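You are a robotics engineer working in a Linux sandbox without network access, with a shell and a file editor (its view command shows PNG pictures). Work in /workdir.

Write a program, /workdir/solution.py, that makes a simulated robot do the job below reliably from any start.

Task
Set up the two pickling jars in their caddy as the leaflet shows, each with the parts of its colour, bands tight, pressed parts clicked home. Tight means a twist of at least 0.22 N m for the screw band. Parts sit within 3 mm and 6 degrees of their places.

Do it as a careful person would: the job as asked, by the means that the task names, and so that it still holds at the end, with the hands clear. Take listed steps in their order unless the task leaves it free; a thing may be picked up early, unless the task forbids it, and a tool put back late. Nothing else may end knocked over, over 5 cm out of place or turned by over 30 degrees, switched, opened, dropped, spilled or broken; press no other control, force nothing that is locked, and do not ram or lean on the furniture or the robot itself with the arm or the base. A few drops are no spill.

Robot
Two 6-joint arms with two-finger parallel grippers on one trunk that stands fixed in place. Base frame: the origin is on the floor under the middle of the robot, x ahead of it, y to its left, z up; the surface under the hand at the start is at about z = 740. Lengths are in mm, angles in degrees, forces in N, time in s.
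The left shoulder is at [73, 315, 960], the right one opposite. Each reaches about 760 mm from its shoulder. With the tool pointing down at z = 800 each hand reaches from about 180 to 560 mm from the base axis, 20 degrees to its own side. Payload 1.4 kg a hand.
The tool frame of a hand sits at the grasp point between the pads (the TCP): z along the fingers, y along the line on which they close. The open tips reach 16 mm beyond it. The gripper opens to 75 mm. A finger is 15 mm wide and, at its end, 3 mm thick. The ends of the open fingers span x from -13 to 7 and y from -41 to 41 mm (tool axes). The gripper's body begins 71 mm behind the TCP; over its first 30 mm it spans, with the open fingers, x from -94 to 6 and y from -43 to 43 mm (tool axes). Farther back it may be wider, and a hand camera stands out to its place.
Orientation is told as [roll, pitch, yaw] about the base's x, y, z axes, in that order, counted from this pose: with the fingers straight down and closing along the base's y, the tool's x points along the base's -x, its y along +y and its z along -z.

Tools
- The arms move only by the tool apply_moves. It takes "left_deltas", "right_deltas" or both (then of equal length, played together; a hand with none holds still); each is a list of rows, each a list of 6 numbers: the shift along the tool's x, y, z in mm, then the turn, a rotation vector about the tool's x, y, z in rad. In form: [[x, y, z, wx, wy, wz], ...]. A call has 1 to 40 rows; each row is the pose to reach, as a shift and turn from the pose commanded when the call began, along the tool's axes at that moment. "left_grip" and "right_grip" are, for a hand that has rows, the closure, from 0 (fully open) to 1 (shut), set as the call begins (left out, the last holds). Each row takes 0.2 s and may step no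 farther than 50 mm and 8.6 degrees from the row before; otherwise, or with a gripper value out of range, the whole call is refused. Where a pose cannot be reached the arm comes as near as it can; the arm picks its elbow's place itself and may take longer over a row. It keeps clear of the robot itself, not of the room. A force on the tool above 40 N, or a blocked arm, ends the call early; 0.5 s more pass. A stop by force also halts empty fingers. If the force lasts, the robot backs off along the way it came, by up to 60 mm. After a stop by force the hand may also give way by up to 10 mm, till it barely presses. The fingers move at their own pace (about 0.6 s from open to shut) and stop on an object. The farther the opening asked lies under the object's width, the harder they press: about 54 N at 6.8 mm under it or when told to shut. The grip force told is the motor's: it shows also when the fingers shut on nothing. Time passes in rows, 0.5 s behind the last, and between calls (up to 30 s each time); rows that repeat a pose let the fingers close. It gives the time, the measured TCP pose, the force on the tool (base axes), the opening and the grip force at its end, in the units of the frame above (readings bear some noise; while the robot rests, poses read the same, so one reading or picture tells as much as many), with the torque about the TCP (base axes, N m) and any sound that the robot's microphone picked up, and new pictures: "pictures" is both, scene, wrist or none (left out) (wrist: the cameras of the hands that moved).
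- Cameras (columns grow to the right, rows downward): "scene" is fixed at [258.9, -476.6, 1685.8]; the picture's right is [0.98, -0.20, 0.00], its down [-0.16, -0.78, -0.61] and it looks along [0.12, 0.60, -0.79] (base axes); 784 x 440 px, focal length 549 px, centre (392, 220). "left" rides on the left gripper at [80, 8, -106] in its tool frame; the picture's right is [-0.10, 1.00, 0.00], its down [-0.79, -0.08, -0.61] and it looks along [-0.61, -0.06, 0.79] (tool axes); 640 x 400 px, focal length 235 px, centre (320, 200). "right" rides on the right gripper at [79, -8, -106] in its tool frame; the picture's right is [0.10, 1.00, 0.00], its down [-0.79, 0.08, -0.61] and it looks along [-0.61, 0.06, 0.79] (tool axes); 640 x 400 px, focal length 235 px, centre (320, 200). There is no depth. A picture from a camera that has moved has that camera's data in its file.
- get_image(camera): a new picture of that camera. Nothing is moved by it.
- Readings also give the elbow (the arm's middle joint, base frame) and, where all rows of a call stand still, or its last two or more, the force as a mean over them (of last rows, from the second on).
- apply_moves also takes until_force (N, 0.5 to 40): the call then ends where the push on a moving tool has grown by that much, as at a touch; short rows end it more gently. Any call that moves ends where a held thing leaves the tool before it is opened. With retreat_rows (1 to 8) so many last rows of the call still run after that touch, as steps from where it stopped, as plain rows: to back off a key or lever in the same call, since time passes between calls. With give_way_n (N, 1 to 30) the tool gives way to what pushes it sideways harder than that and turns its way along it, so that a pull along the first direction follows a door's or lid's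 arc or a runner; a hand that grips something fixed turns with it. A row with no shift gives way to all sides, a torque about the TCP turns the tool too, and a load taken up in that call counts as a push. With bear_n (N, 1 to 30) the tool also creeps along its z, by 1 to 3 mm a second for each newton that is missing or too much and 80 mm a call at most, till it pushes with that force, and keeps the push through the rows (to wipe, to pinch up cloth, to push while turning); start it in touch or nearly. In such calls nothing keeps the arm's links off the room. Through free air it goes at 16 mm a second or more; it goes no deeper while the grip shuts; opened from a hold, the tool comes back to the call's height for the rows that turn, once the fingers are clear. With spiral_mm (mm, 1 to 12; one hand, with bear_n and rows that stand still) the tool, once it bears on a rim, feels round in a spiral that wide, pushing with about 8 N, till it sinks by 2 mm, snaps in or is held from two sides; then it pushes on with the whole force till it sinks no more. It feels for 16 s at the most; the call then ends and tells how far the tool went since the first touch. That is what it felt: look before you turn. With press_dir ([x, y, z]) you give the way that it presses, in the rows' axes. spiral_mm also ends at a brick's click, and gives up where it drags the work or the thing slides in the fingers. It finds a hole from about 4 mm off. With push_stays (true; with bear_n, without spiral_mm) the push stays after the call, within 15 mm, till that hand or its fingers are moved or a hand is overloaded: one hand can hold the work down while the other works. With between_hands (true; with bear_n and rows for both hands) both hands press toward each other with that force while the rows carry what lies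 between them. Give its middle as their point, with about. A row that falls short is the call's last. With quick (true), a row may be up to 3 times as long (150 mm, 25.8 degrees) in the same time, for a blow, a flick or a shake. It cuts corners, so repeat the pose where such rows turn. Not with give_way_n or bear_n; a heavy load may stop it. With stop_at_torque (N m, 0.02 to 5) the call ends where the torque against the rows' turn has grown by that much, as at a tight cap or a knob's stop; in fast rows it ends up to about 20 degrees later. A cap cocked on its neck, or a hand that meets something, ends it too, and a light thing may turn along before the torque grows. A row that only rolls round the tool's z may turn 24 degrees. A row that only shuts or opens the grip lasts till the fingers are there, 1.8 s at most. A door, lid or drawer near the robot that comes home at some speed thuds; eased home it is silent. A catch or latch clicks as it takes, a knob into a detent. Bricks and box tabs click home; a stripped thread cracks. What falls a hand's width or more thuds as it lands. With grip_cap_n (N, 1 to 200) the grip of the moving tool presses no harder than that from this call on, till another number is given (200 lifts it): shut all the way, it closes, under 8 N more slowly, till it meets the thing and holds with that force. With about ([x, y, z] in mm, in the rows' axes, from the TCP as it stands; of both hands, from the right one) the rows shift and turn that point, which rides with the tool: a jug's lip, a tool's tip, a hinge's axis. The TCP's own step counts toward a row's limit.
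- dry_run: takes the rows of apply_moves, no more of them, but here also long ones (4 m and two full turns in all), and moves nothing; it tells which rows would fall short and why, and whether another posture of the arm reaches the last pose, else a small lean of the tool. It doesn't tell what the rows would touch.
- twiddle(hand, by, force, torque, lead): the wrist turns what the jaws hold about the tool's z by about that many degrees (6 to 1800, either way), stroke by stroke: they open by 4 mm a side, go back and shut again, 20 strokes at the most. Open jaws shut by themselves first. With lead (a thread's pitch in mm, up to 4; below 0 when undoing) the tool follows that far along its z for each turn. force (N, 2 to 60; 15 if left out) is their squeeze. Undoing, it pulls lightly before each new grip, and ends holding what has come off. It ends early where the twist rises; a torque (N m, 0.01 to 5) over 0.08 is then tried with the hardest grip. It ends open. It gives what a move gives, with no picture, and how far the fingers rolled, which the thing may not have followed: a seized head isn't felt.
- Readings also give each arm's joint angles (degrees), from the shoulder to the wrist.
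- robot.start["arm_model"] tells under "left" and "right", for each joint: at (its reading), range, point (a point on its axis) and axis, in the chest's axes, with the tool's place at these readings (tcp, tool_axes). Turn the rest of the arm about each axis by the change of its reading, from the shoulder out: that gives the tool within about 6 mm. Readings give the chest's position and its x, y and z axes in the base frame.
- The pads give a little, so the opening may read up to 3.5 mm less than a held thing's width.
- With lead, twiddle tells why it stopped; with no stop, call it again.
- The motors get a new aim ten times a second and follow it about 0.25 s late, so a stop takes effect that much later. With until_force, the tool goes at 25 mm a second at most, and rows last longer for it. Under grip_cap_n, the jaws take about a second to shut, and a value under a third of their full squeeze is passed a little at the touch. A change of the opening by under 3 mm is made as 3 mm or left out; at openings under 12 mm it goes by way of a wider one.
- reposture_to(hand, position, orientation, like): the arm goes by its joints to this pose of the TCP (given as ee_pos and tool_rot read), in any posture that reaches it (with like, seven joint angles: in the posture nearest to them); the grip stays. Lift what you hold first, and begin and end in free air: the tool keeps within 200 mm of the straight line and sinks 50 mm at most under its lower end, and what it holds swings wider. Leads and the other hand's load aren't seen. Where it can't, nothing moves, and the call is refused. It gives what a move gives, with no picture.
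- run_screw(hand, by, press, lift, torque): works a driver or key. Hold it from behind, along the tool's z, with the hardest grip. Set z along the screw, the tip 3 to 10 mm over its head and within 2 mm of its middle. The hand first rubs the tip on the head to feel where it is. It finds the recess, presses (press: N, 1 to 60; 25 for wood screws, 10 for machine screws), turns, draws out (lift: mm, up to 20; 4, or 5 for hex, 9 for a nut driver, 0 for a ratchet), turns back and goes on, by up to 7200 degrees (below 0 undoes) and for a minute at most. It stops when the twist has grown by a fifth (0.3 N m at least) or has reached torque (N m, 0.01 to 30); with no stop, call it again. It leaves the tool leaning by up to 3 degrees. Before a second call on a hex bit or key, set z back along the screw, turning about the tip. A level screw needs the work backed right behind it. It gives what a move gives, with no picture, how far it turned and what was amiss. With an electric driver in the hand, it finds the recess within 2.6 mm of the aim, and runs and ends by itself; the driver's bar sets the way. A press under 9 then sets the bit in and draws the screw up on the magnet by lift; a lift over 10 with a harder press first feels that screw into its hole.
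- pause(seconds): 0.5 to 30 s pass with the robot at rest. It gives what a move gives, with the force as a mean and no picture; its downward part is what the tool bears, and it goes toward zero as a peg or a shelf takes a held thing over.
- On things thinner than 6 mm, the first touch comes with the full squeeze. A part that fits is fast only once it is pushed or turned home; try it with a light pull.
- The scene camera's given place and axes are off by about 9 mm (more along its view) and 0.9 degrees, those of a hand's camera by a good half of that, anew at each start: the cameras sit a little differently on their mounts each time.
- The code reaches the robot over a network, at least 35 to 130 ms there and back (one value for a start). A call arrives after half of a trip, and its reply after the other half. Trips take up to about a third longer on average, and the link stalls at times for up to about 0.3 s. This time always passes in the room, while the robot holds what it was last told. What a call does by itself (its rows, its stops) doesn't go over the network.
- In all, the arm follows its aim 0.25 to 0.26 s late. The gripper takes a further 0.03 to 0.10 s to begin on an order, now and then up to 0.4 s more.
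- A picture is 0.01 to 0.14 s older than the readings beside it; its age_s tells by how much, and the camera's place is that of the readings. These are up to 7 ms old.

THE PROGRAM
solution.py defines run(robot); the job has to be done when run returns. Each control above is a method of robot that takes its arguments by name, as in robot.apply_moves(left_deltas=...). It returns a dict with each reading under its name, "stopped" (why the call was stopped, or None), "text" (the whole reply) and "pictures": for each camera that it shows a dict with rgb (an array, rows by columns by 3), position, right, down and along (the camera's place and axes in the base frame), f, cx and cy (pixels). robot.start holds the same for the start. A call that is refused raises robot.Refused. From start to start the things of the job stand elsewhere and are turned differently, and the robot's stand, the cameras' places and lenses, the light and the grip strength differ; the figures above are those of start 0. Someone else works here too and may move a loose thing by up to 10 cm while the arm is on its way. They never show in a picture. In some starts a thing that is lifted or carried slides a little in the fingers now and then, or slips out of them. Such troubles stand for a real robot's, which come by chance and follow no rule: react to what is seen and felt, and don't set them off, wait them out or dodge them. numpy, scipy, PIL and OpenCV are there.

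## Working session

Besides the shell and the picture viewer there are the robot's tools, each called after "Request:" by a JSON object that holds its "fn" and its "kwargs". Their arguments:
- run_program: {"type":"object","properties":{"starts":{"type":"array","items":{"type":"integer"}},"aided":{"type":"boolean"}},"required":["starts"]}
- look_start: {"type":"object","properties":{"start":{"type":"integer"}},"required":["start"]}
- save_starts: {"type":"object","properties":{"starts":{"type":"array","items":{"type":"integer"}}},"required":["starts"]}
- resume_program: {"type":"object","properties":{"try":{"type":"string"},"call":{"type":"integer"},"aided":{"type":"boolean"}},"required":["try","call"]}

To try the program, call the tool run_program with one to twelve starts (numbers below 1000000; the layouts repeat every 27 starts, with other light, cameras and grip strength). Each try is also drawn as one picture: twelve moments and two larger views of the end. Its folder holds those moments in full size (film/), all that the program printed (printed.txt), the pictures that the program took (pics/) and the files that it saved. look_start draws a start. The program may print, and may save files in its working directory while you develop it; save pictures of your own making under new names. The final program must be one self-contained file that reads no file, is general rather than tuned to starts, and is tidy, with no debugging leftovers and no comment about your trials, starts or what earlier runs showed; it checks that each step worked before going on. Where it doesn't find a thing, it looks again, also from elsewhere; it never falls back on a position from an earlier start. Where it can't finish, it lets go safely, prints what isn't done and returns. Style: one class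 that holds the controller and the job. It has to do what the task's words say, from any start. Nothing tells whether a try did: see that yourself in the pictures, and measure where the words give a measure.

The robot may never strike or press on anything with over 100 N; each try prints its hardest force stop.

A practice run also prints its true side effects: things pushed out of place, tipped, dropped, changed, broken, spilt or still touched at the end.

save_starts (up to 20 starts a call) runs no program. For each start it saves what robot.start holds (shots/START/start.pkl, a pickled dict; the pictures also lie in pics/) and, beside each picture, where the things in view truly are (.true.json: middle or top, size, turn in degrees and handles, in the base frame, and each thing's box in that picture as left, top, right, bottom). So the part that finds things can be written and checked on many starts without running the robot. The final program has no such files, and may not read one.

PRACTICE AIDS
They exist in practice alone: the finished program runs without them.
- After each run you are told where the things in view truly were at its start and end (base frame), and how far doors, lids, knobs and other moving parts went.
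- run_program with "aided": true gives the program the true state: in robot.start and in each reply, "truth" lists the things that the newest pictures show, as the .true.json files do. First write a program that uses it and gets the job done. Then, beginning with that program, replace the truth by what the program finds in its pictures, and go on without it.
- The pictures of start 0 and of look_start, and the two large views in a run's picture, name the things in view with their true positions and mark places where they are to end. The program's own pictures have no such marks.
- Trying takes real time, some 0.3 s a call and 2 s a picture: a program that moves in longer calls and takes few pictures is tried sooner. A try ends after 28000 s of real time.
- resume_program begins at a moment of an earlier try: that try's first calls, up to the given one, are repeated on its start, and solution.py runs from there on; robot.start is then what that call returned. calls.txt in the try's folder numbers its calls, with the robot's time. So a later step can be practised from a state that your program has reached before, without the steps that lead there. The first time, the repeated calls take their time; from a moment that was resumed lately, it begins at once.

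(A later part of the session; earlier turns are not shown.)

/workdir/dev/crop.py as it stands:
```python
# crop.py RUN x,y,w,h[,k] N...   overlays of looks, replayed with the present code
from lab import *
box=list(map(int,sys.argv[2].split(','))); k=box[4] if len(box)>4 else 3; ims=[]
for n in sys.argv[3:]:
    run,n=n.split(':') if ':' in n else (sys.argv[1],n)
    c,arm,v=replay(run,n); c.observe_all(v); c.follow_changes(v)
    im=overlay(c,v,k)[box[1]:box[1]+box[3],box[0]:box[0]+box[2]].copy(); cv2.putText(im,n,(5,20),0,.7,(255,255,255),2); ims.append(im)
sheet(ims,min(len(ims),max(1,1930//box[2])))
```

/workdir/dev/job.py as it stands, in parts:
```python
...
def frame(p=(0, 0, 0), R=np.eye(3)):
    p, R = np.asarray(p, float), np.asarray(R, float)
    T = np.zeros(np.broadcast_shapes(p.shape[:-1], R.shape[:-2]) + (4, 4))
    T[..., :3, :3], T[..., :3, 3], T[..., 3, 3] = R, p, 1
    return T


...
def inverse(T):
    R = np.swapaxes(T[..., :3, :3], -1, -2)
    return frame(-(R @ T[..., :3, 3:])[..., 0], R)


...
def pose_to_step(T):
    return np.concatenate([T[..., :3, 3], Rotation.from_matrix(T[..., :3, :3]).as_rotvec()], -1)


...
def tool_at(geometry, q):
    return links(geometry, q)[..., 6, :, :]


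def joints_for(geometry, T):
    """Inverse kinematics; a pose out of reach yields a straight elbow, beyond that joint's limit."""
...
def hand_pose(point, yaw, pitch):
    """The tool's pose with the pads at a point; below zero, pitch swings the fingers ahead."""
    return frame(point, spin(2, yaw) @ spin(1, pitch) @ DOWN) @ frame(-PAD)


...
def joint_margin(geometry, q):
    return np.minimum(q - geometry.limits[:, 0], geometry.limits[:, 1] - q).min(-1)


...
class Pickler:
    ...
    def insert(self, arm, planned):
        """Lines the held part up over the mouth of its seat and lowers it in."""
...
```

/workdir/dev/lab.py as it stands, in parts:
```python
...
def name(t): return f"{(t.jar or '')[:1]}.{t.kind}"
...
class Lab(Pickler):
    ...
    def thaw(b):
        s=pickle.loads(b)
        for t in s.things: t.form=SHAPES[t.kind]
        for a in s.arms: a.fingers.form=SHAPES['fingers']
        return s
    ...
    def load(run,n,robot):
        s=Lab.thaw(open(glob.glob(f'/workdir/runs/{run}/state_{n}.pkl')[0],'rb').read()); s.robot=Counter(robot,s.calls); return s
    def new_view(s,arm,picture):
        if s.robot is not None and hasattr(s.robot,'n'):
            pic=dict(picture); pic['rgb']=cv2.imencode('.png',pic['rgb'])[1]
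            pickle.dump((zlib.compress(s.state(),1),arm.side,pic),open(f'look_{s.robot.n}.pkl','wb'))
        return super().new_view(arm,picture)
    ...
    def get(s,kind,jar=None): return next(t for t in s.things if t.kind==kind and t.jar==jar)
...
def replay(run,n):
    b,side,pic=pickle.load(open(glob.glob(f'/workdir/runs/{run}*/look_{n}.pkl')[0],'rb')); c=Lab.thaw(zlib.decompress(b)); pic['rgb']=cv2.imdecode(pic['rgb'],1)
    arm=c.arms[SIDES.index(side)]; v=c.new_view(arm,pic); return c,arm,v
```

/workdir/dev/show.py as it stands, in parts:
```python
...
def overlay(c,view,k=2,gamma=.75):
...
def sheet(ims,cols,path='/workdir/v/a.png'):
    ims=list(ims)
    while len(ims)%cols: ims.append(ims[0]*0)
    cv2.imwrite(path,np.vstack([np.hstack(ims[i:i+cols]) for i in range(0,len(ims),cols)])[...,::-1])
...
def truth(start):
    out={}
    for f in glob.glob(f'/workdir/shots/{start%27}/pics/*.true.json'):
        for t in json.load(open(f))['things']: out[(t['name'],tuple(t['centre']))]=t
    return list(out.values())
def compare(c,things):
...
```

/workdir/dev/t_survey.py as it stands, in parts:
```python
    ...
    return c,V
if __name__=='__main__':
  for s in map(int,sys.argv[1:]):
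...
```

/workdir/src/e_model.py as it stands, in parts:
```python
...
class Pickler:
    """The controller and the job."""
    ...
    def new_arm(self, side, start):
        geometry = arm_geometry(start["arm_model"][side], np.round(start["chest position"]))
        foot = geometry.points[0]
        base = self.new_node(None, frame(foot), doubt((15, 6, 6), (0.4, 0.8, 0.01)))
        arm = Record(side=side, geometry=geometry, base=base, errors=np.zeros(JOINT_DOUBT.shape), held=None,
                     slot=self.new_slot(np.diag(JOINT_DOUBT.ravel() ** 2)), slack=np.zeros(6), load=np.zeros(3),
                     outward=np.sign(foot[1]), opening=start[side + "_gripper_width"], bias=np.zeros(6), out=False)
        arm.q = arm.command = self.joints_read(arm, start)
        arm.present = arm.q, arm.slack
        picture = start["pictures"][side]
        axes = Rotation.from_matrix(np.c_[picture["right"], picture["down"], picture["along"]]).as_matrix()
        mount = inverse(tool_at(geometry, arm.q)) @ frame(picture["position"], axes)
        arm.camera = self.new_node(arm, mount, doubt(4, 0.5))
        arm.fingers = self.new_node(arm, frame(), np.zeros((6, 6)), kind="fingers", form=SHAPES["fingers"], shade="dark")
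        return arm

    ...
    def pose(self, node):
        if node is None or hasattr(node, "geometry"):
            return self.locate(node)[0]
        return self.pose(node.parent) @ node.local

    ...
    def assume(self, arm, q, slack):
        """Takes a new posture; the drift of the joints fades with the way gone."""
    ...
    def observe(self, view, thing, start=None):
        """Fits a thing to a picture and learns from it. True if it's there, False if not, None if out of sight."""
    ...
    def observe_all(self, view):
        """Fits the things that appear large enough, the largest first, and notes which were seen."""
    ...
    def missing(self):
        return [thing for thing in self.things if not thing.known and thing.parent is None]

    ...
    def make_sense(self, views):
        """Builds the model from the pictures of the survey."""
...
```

View /workdir/runs/021_start1/film.png

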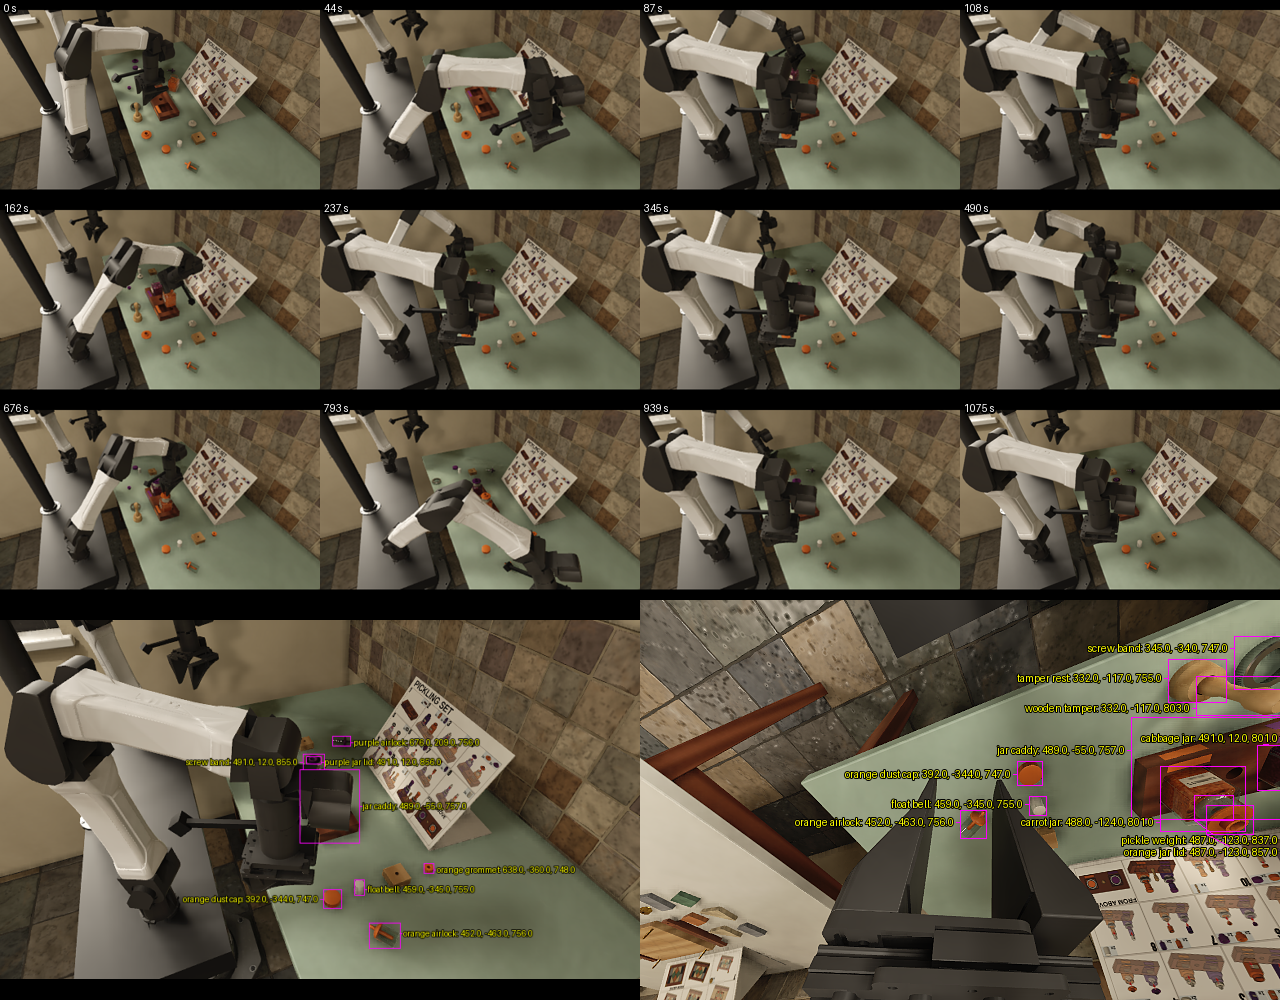

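```bash
cd /workdir; ls runs/021_start1/look_* | sed 's/.*look_//;s/.pkl//' | sort -n | head -20 | tr '\n' ' '; python dev/crop.py 021_start1 0,0,960,600,1 79 91 | head; python - <<'E'
import sys; sys.path.insert(0,'/workdir/dev')
from show import *
for t in truth(1): print(t['name'],t['centre'],t.get('yaw'))
E
```

```text
4 6 8 10 13 15 17 19 21 23 26 28 31 34 42 44 50 54 59 64 jar caddy [489.0, -55.0, 757.0] -91.0
cabbage jar [516.0, 129.0, 791.0] -62.0
pickle weight [460.0, 234.0, 754.0] -146.0
purple jar lid [489.0, 443.0, 749.0] 54.0
float bell [475.0, 293.0, 755.0] 176.0
carrot jar [610.0, 31.0, 791.0] -142.0
pickle weight [577.0, -259.0, 754.0] 134.0
orange jar lid [338.0, -234.0, 749.0] -21.0
float bell [459.0, -345.0, 755.0] -65.0
wooden tamper [332.0, -117.0, 803.0] -62.0
screw band [302.0, 265.0, 747.0] 84.0
purple grommet [358.0, 141.0, 748.0] 173.0
purple airlock [676.0, 209.0, 756.0] -32.0
purple dust cap [462.0, 352.0, 747.0] -103.0
screw band [345.0, -34.0, 747.0] 78.0
orange grommet [638.0, -360.0, 748.0] 116.0
```

```bash
cd /workdir; head -1 runs/021_start1/log.txt; cat dev/t_survey.py; cat > dev/sv.py <<'E'
# sv.py RUN : replays the survey of a Lab run with the present code, draws overlays
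from lab import *
def survey_views(run):
    first=min(int(f.split('_')[-1][:-4]) for f in glob.glob(f'/workdir/runs/{run}/state_*.pkl'))
    ns=sorted(n for n in (int(f.split('_')[-1][:-4]) for f in glob.glob(f'/workdir/runs/{run}/look_*.pkl')) if n<=first)
    c=None; views=[]
    for n in ns:
        b,side,pic=pickle.load(open(f'/workdir/runs/{run}/look_{n}.pkl','rb')); s=Lab.thaw(zlib.decompress(b)); pic['rgb']=cv2.imdecode(pic['rgb'],1)
        if c is None: c=s
        i=SIDES.index(side); a=c.arms[i]; c.assume(a,s.arms[i].q,s.arms[i].slack); a.opening=s.arms[i].opening
        views.append(c.new_view(a,pic))
    return c,views
if __name__=='__main__':
    run=sys.argv[1]; c,views=survey_views(run); c.make_sense(views); compare(c,truth(int(run.split('start')[1])))
    print([name(t) for t in c.missing()],*[f'{name(t)}{c.pose(t)[:2,3].round()}' for t in c.things])
    ims=[]
    for v in views: c.observe_all(v); ims.append(overlay(c,v,1))
    sheet(ims,3)
E
python dev/sv.py 021_start1
```

```text
survey missing [] table [-270.  730. 1000.  630.] p.jar[527. 130.] o.jar[620.  31.] p.weight[ 583. -263.] o.weight[475. 234.] p.lid[503. 450.] o.lid[ 342. -235.] p.band[352. -32.] o.band[312. 270.] p.grommet[367. 144.] o.grommet[ 643. -364.] p.airlock[468. 362.] o.airlock[ 438. -442.] p.bell[ 463. -348.] o.bell[487. 298.] p.cap[475. 358.] o.cap[ 396. -345.] .caddy[498. -56.] .tamper[ 337. -117.] .holder[ 337. -117.] .block[ 560. -354.] .block[567. 253.] [array([-2.7,  0. , -4. ,  4. ]), array([ 0.,  0.,  4., -4.])]
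import sys,pickle,time
from show import *
def load(s,run='010'):
    G,L=pickle.load(open(f'/workdir/runs/{run}_start{s}/log.pkl','rb'))
    c=Pickler(Record(start=L[0][2])); V=[]
    for t,h,r in L[1:]:
        arm=c.arms[SIDES.index(h)]; q=c.joints_read(arm,r); c.assume(arm,q,np.clip(arm.slack+(q-arm.q)/np.radians(.2),-1,1))
        if t=='view': V.append(c.new_view(arm,r['pictures'][h]))
    return c,V
if __name__=='__main__':
  for s in map(int,sys.argv[1:]):
    t0=time.time(); c,V=load(s); c.make_sense(V); print(s,f'{time.time()-t0:.1f}s missing',[(t.kind,t.colour) for t in c.things if not t.known],'table',c.table_edges[:,2],'leaf',c.leaflet[:2,3],np.degrees(heading(c.leaflet[:3,0])).round())
    compare(c,truth(s))
  ims=[]
  for v in V[1::2]: c.observe_all(v); ims.append(overlay(c,v)[200:])
  sheet([cv2.resize(i,None,fx=.78,fy=.78,interpolation=cv2.INTER_AREA) for i in ims],2)
WRONG purple airlock [676.0, 209.0, 756.0] [469.44 332.03 756.48]
  shift 9.0 rot 0.73 rms 3.32 max 6.3 purple jar lid; jar.cad -0 cab.jar 92[-2.7, 0.0, -4.0, 4.0] car.jar -175[0.0, 0.0, 4.0, -4.0]
[] p.jar[527. 130.] o.jar[620.  31.] p.weight[ 583. -263.] o.weight[475. 234.] p.lid[503. 450.] o.lid[ 342. -235.] p.band[352. -32.] o.band[312. 270.] p.grommet[367. 144.] o.grommet[ 643. -364.] p.airlock[468. 362.] o.airlock[ 438. -442.] p.bell[ 463. -348.] o.bell[487. 298.] p.cap[475. 358.] o.cap[ 396. -345.] .caddy[498. -56.] .tamper[ 337. -117.] .holder[ 337. -117.] .block[ 560. -354.] .block[567. 253.]
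```

View /workdir/v/a.png

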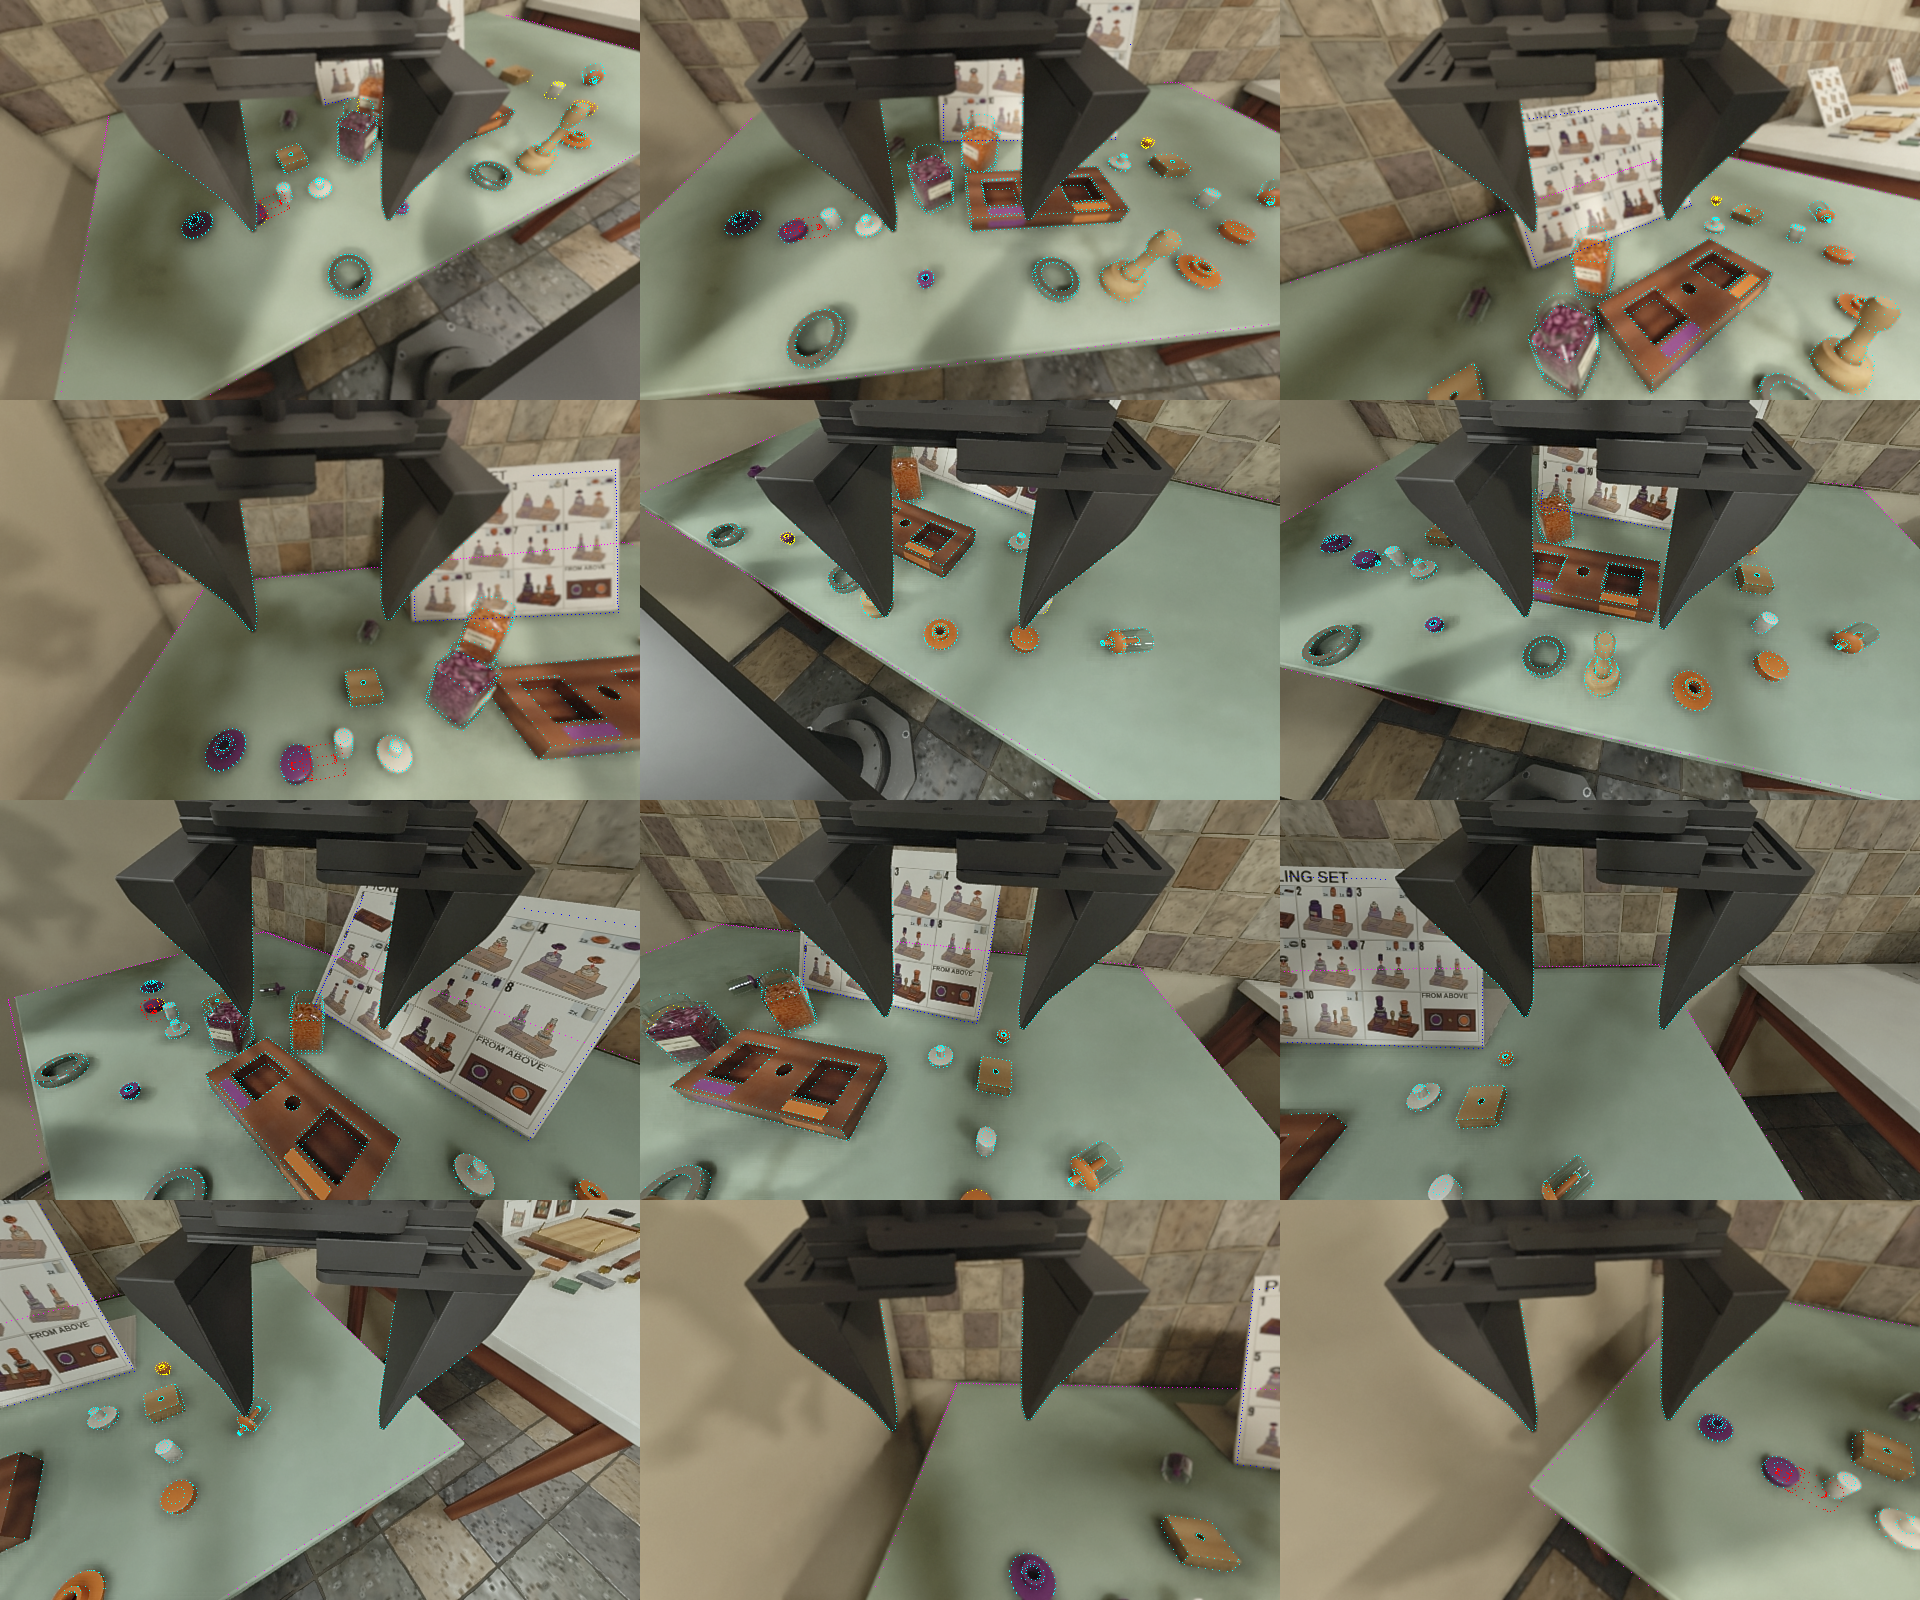

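```bash
cd /workdir; python dev/crop.py 021_start1 0,0,640,400,1 131 134 149 375 387 398 402 404 436 438 466 493 2>&1 | tail -3; ls runs/021_start1/look_13*
```

```text
    b,side,pic=pickle.load(open(glob.glob(f'/workdir/runs/{run}*/look_{n}.pkl')[0],'rb')); c=Lab.thaw(zlib.decompress(b)); pic['rgb']=cv2.imdecode(pic['rgb'],1)
                                ~~~~~~~~~~~~~~~~~~~~~~~~~~~~~~~~~~~~~~~~~~~~~~~^^^
IndexError: list index out of range
runs/021_start1/look_13.pkl
runs/021_start1/look_130.pkl
runs/021_start1/look_134.pkl
runs/021_start1/look_137.pkl
```

```bash
cd /workdir; python dev/crop.py 021_start1 0,0,640,400,1 134 149 375 387 398 402 404 436 438 466 490 493 2>&1 | tail -3
```

```text
(no output)
```

View /workdir/v/a.png

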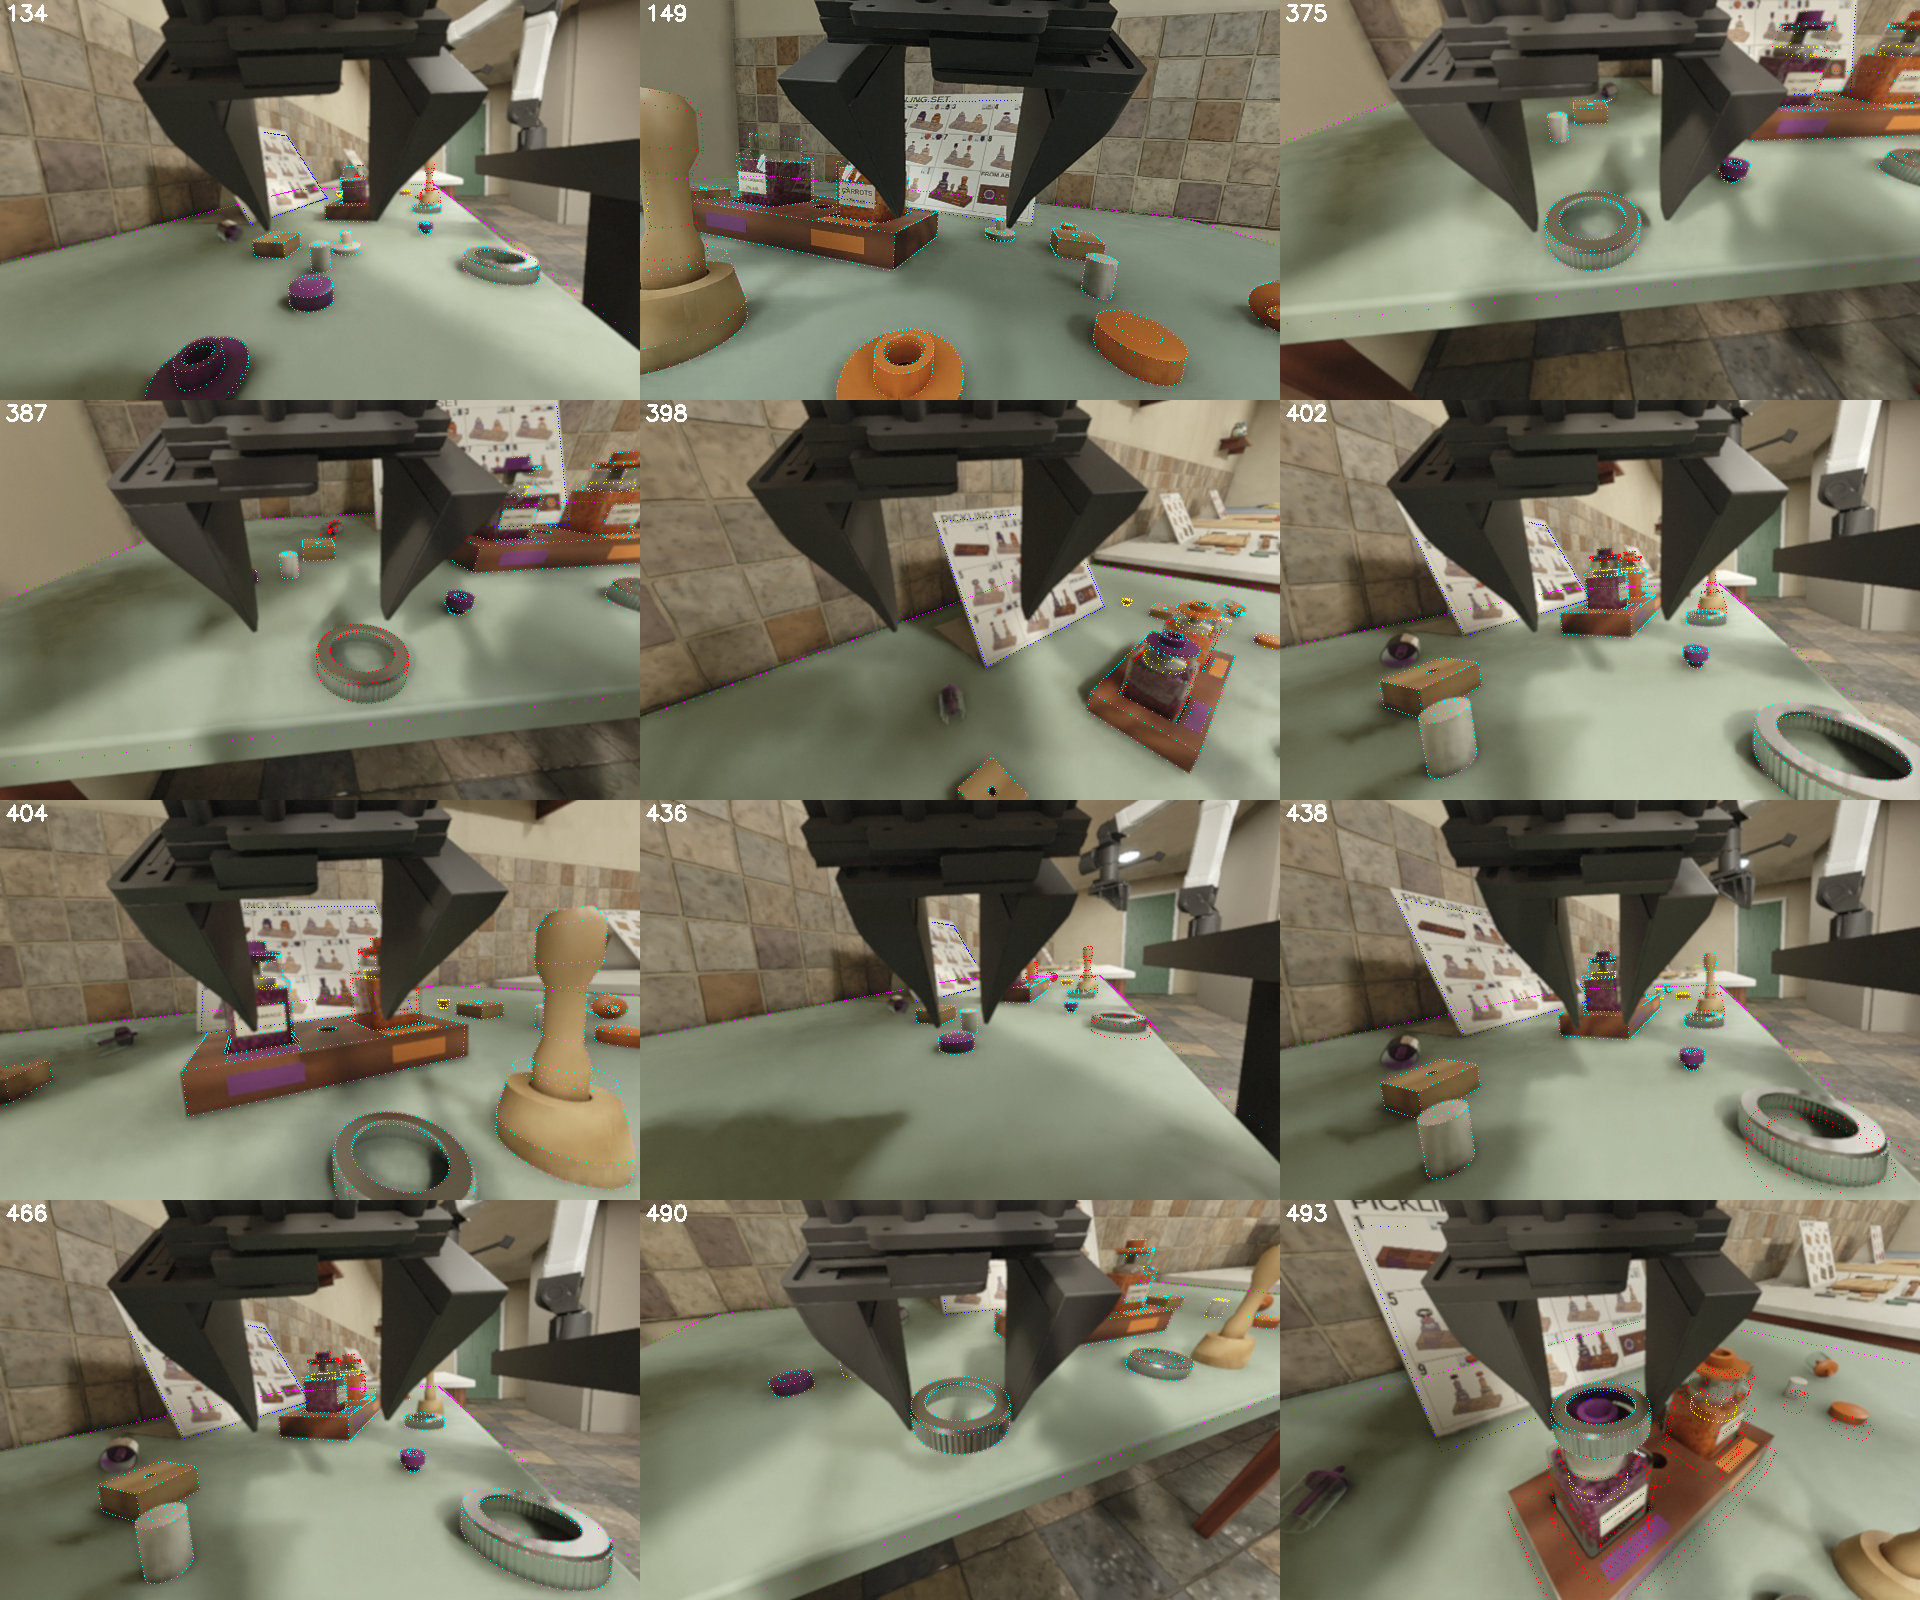

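```bash
cd /workdir; python - <<'E'
import sys; sys.path.insert(0,'/workdir/dev')
from lab import *
import collections
S=collections.defaultdict(set)
for f in glob.glob('/workdir/shots/*/pics/*.true.json'):
    for t in json.load(open(f))['things']: S[t['name']].add(tuple(t.get('size',())))
for k,v in S.items(): print(k,len(v),sorted(v)[:4])
for n in (319,327,334,372,375,387,388,394,415,418,451,479,482,490,493,502,517):
    c,arm,v=replay('021_start1',n)
    print(n,np.degrees(arm.q).round(0),'off',np.degrees(arm.errors[0]).round(2),'drift',np.degrees(arm.errors[1]).round(2),'base',arm.base.local[:3,3].round(1))
E
sed -n '488,530p' runs/021_start1/calls.txt | cut -c1-200
```

```text
jar caddy 1 [(250.0, 110.0, 34.0)]
cabbage jar 1 [(58.0, 58.0, 102.0)]
pickle weight 1 [(40.0, 40.0, 28.0)]
purple jar lid 1 [(50.0, 50.0, 18.0)]
float bell 1 [(22.0, 22.0, 30.0)]
carrot jar 1 [(58.0, 58.0, 102.0)]
orange jar lid 1 [(50.0, 50.0, 18.0)]
wooden tamper 1 [(22.0, 22.0, 104.0)]
screw band 1 [(58.0, 58.0, 15.0)]
purple grommet 1 [(22.0, 22.0, 17.0)]
purple airlock 1 [(33.0, 33.0, 60.0)]
purple dust cap 1 [(39.0, 39.0, 14.0)]
orange grommet 1 [(22.0, 22.0, 17.0)]
orange airlock 1 [(33.0, 33.0, 60.0)]
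319 [-33.  54. -44. -27.   2.   9.] off [-0.87  0.4   0.04 -4.56  3.4   5.41] drift [-0. -0. -0. -0.  0.  0.] base [ 49.5 302.6 924. ]
327 [-33.  55. -42. -28.   2.   9.] off [-0.86  0.38  0.07 -4.58  3.4   5.42] drift [-0.05  0.01 -0.01 -0.14  0.03 -0.03] base [ 49.5 302.5 924. ]
334 [-33.  56. -47. -24.   2.   9.] off [-0.86  0.39  0.06 -4.58  3.4   5.43] drift [-0.04  0.   -0.01 -0.06 -0.01 -0.  ] base [ 49.4 302.4 924. ]
372 [ -7.   8.  56. -78.  -0.   2.] off [-0.88  0.41  0.05 -4.58  3.4   5.43] drift [-0.  0. -0. -0.  0. -0.] base [ 49.4 302.5 924. ]
375 [ -7.  14.  55. -82.  -2.   2.] off [-0.89  0.33  0.18 -4.57  3.4   5.43] drift [ 0.04  0.01  0.03  0.02 -0.1   0.04] base [ 49.6 302.5 923.7]
387 [ -7.   5.  61. -85.   0.   2.] off [-0.88  0.29  0.24 -4.56  3.4   5.44] drift [ 0.    0.    0.   -0.   -0.02  0.01] base [ 49.6 302.5 923.5]
388 [ -7.   5.  61. -85.   0.   2.] off [-0.89  0.23  0.31 -4.55  3.39  5.44] drift [ 0.06  0.01  0.04 -0.   -0.15  0.1 ] base [ 49.7 302.5 923.3]
394 [ -3.  58. -30. -64. -25. -29.] off [-0.89  0.19  0.35 -4.55  3.39  5.45] drift [ 0.  0.  0. -0. -0.  0.] base [ 49.8 302.6 923.2]
415 [-12.   9.  54. -77.   1.   7.] off [-0.96  0.18  0.42 -4.65  3.39  5.49] drift [ 0. -0.  0. -0. -0.  0.] base [ 50.1 303.2 923.5]
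418 [-13.  14.  54. -81.  -1.   7.] off [-0.96  0.18  0.44 -4.65  3.39  5.49] drift [ 0.04 -0.    0.01  0.01 -0.08  0.05] base [ 50.1 303.2 923.5]
451 [-12.   7.  55. -76.   1.   7.] off [-0.99  0.15  0.48 -4.67  3.39  5.47] drift [ 0. -0.  0. -0. -0.  0.] base [ 50.4 303.5 923.6]
479 [-16.   7.  54. -77.  -4.  -3.] off [-1.02  0.09  0.55 -4.68  3.38  5.45] drift [ 0. -0.  0. -0.  0.  0.] base [ 50.6 303.7 923.4]
482 [-17.  15.  56. -87.  -3.  -3.] off [-1.02  0.09  0.57 -4.68  3.38  5.44] drift [ 0.03  0.    0.01  0.01 -0.03  0.02] base [ 50.6 303.7 923.4]
490 [-16.   8.  55. -78.  -3.  -3.] off [-1.02  0.1   0.55 -4.7   3.38  5.44] drift [ 0.01 -0.01 -0.   -0.02 -0.03  0.01] base [ 50.6 303.7 923.5]
493 [-32.  57. -48. -25.  -5.  -6.] off [-1.02  0.11  0.55 -4.7   3.37  5.45] drift [ 0. -0.  0.  0. -0. -0.] base [ 50.7 303.7 923.6]
502 [-32.  52. -36. -34.  -4.  -6.] off [-1.02  0.11  0.55 -4.7   3.37  5.46] drift [ 0. -0.  0.  0. -0. -0.] base [ 50.7 303.8 923.6]
517 [-32.  52. -35. -34.  -4.  -6.] off [-1.03  0.13  0.58 -4.72  3.38  5.46] drift [-0.12  0.   -0.02 -0.16 -0.01 -0.05] base [ 50.6 303.8 923.6]
488 994.1 s apply_moves
489 995.8 s apply_moves
490 995.9 s get_image
491 1005.2 s apply_moves
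492 1006.8 s apply_moves
493 1006.8 s get_image
494 1008.9 s apply_moves
495 1009.9 s apply_moves
496 1010.9 s apply_moves
497 1011.8 s apply_moves
498 1012.7 s apply_moves
499 1013.4 s apply_moves
500 1014.2 s apply_moves
501 1015.0 s apply_moves
502 1015.0 s get_image
503 1016.1 s apply_moves
504 1016.8 s apply_moves
505 1017.6 s apply_moves
506 1018.4 s apply_moves
507 1018.4 s get_image
508 1019.5 s apply_moves
509 1020.3 s apply_moves
510 1021.1 s apply_moves
511 1021.9 s apply_moves
512 1021.9 s get_image
513 1023.0 s apply_moves
514 1023.8 s apply_moves
515 1024.5 s apply_moves
516 1025.3 s apply_moves
517 1025.3 s get_image
518 1027.0 s apply_moves
519 1028.6 s apply_moves
520 1029.8 s apply_moves
521 1030.8 s apply_moves
522 1036.2 s apply_moves
523 1037.3 s apply_moves
524 1038.3 s apply_moves
525 1039.3 s apply_moves
526 1040.0 s apply_moves
527 1040.8 s apply_moves
528 1041.8 s apply_moves
529 1043.0 s apply_moves
530 1043.7 s apply_moves
```

```bash
cd /workdir; python - <<'E'
import sys; sys.path.insert(0,'/workdir/dev')
from lab import *
for n in (319,334,490,493,502,507):
    b,side,pic=pickle.load(open(f'/workdir/runs/021_start1/look_{n}.pkl','rb'))
    c,arm,v=replay('021_start1',n)
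    T=tool_at(arm.geometry,arm.q); cam=frame(pic['position'],np.c_[pic['right'],pic['down'],pic['along']])
    print(n,{k:v for k,v in pic.items() if k not in('rgb','position','right','down','along')},(inverse(T)@cam)[:3,3], np.degrees(arm.command-arm.q),arm.load)
    if n==493:
        d=np.arange(6,12)+arm.slot.start; c.covariance[d,d]+=np.radians(2)**2
        print(c.observe(v,c.caddy),c.caddy.fitted.support,np.degrees(arm.errors[1])); c.observe_all(v); print(np.degrees(arm.errors[1]),[(name(t),t.seen) for t in c.things if t.seen is not None])
        sheet([overlay(c,v,2)],1)
E
```

```text
319 {'f': 235.3, 'cx': 320.0, 'cy': 200.0, 'age_s': 0.08} [  79.09    6.6  -106.85] [-0.24 -0.93  0.79 -0.7   0.22  0.16] [0. 0. 0.]
334 {'f': 235.3, 'cx': 320.0, 'cy': 200.0, 'age_s': 0.084} [  79.02    6.6  -106.97] [ 0.08 -0.03 -0.46  0.53  0.06 -0.09] [0. 0. 0.]
490 {'f': 235.3, 'cx': 320.0, 'cy': 200.0, 'age_s': 0.078} [  78.92    6.8  -106.99] [-0.16  1.34  1.57 -3.71  1.67  0.79] [0. 0. 0.]
493 {'f': 235.3, 'cx': 320.0, 'cy': 200.0, 'age_s': 0.086} [  79.75    6.92 -105.89] [-0.34 -0.56  5.3  -4.68  1.79  0.53] [0. 0. 0.]
True 0.6927031 [-0.16  0.95 -0.09  1.5   0.52  0.23]
[-0.05  0.65  0.74  0.75  0.16 -0.1 ] [('p.jar', True), ('o.jar', True), ('p.lid', False), ('o.lid', True), ('p.band', True), ('p.bell', True), ('o.cap', True), ('.caddy', True), ('.block', False)]
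502 {'f': 235.3, 'cx': 320.0, 'cy': 200.0, 'age_s': 0.086} [  78.81    6.71 -106.7 ] [-0.17 -0.52  4.27 -2.85  2.5   0.18] [0. 0. 0.]
507 {'f': 235.3, 'cx': 320.0, 'cy': 200.0, 'age_s': 0.089} [  78.72    6.9  -106.47] [ 0.08 -0.52  3.95 -2.71  2.34  0.41] [0. 0. 0.]
```

View /workdir/v/a.png

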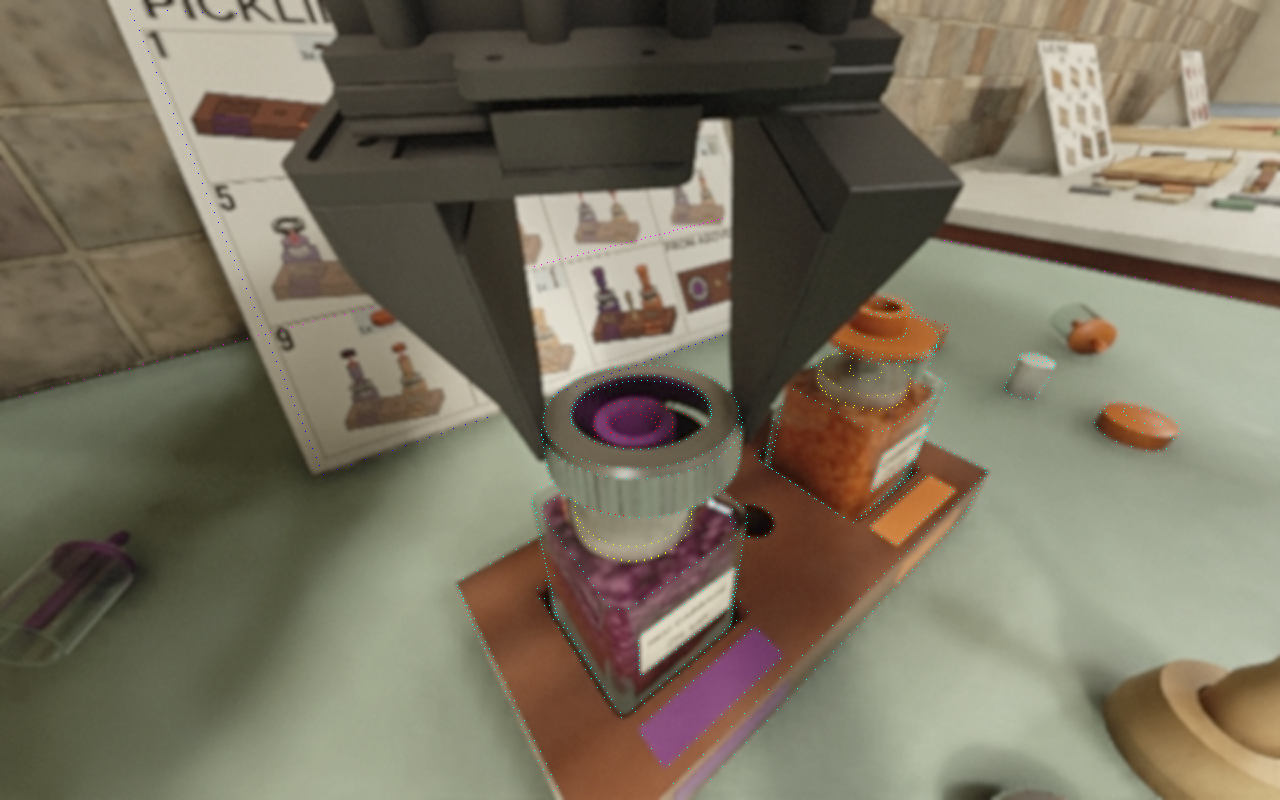

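```bash
cd /workdir; cat > solution.py <<'E'
import sys; sys.path.insert(0,'/workdir/dev')
from lab import *
def run(robot):
    c=Pickler(robot); out=[]
    print(robot.start.keys())
    rng=np.random.default_rng(int(robot.start['right_ee_pos'][0]*10))
    for k in range(260):
        arm=c.arms[k%2]; o=arm.outward
        y=rng.uniform(-50,600)*o; z=rng.choice([755,770,800,860,920,980]); yaw=np.radians(rng.uniform(-100,100)); pitch=np.radians(rng.uniform(-80,25))
        T=hand_pose(np.c_[np.linspace(470,160,40),np.full(40,y),np.full(40,z)],yaw,pitch)
        q=joints_for(arm.geometry,T); ok=joint_margin(arm.geometry,q)>0.03
        if ok.sum()<8: continue
        i=ok.argmax(); n=np.logical_and.accumulate(ok[i:]).sum(); T=T[i:i+n]; q=q[i:i+n]
        rows=pose_to_step(inverse(tool_at(arm.geometry,arm.command))@T)
        try: r=robot.dry_run(**{arm.side+'_deltas':rows.tolist()})
        except robot.Refused as e: print('refused',e); continue
        out.append((arm.side,q,{k:v for k,v in r.items() if k!='pictures'}))
        if len(out)<4: print(r)
    pickle.dump((robot.start,out),open('log.pkl','wb'))
E
```

```text
(no output)
```

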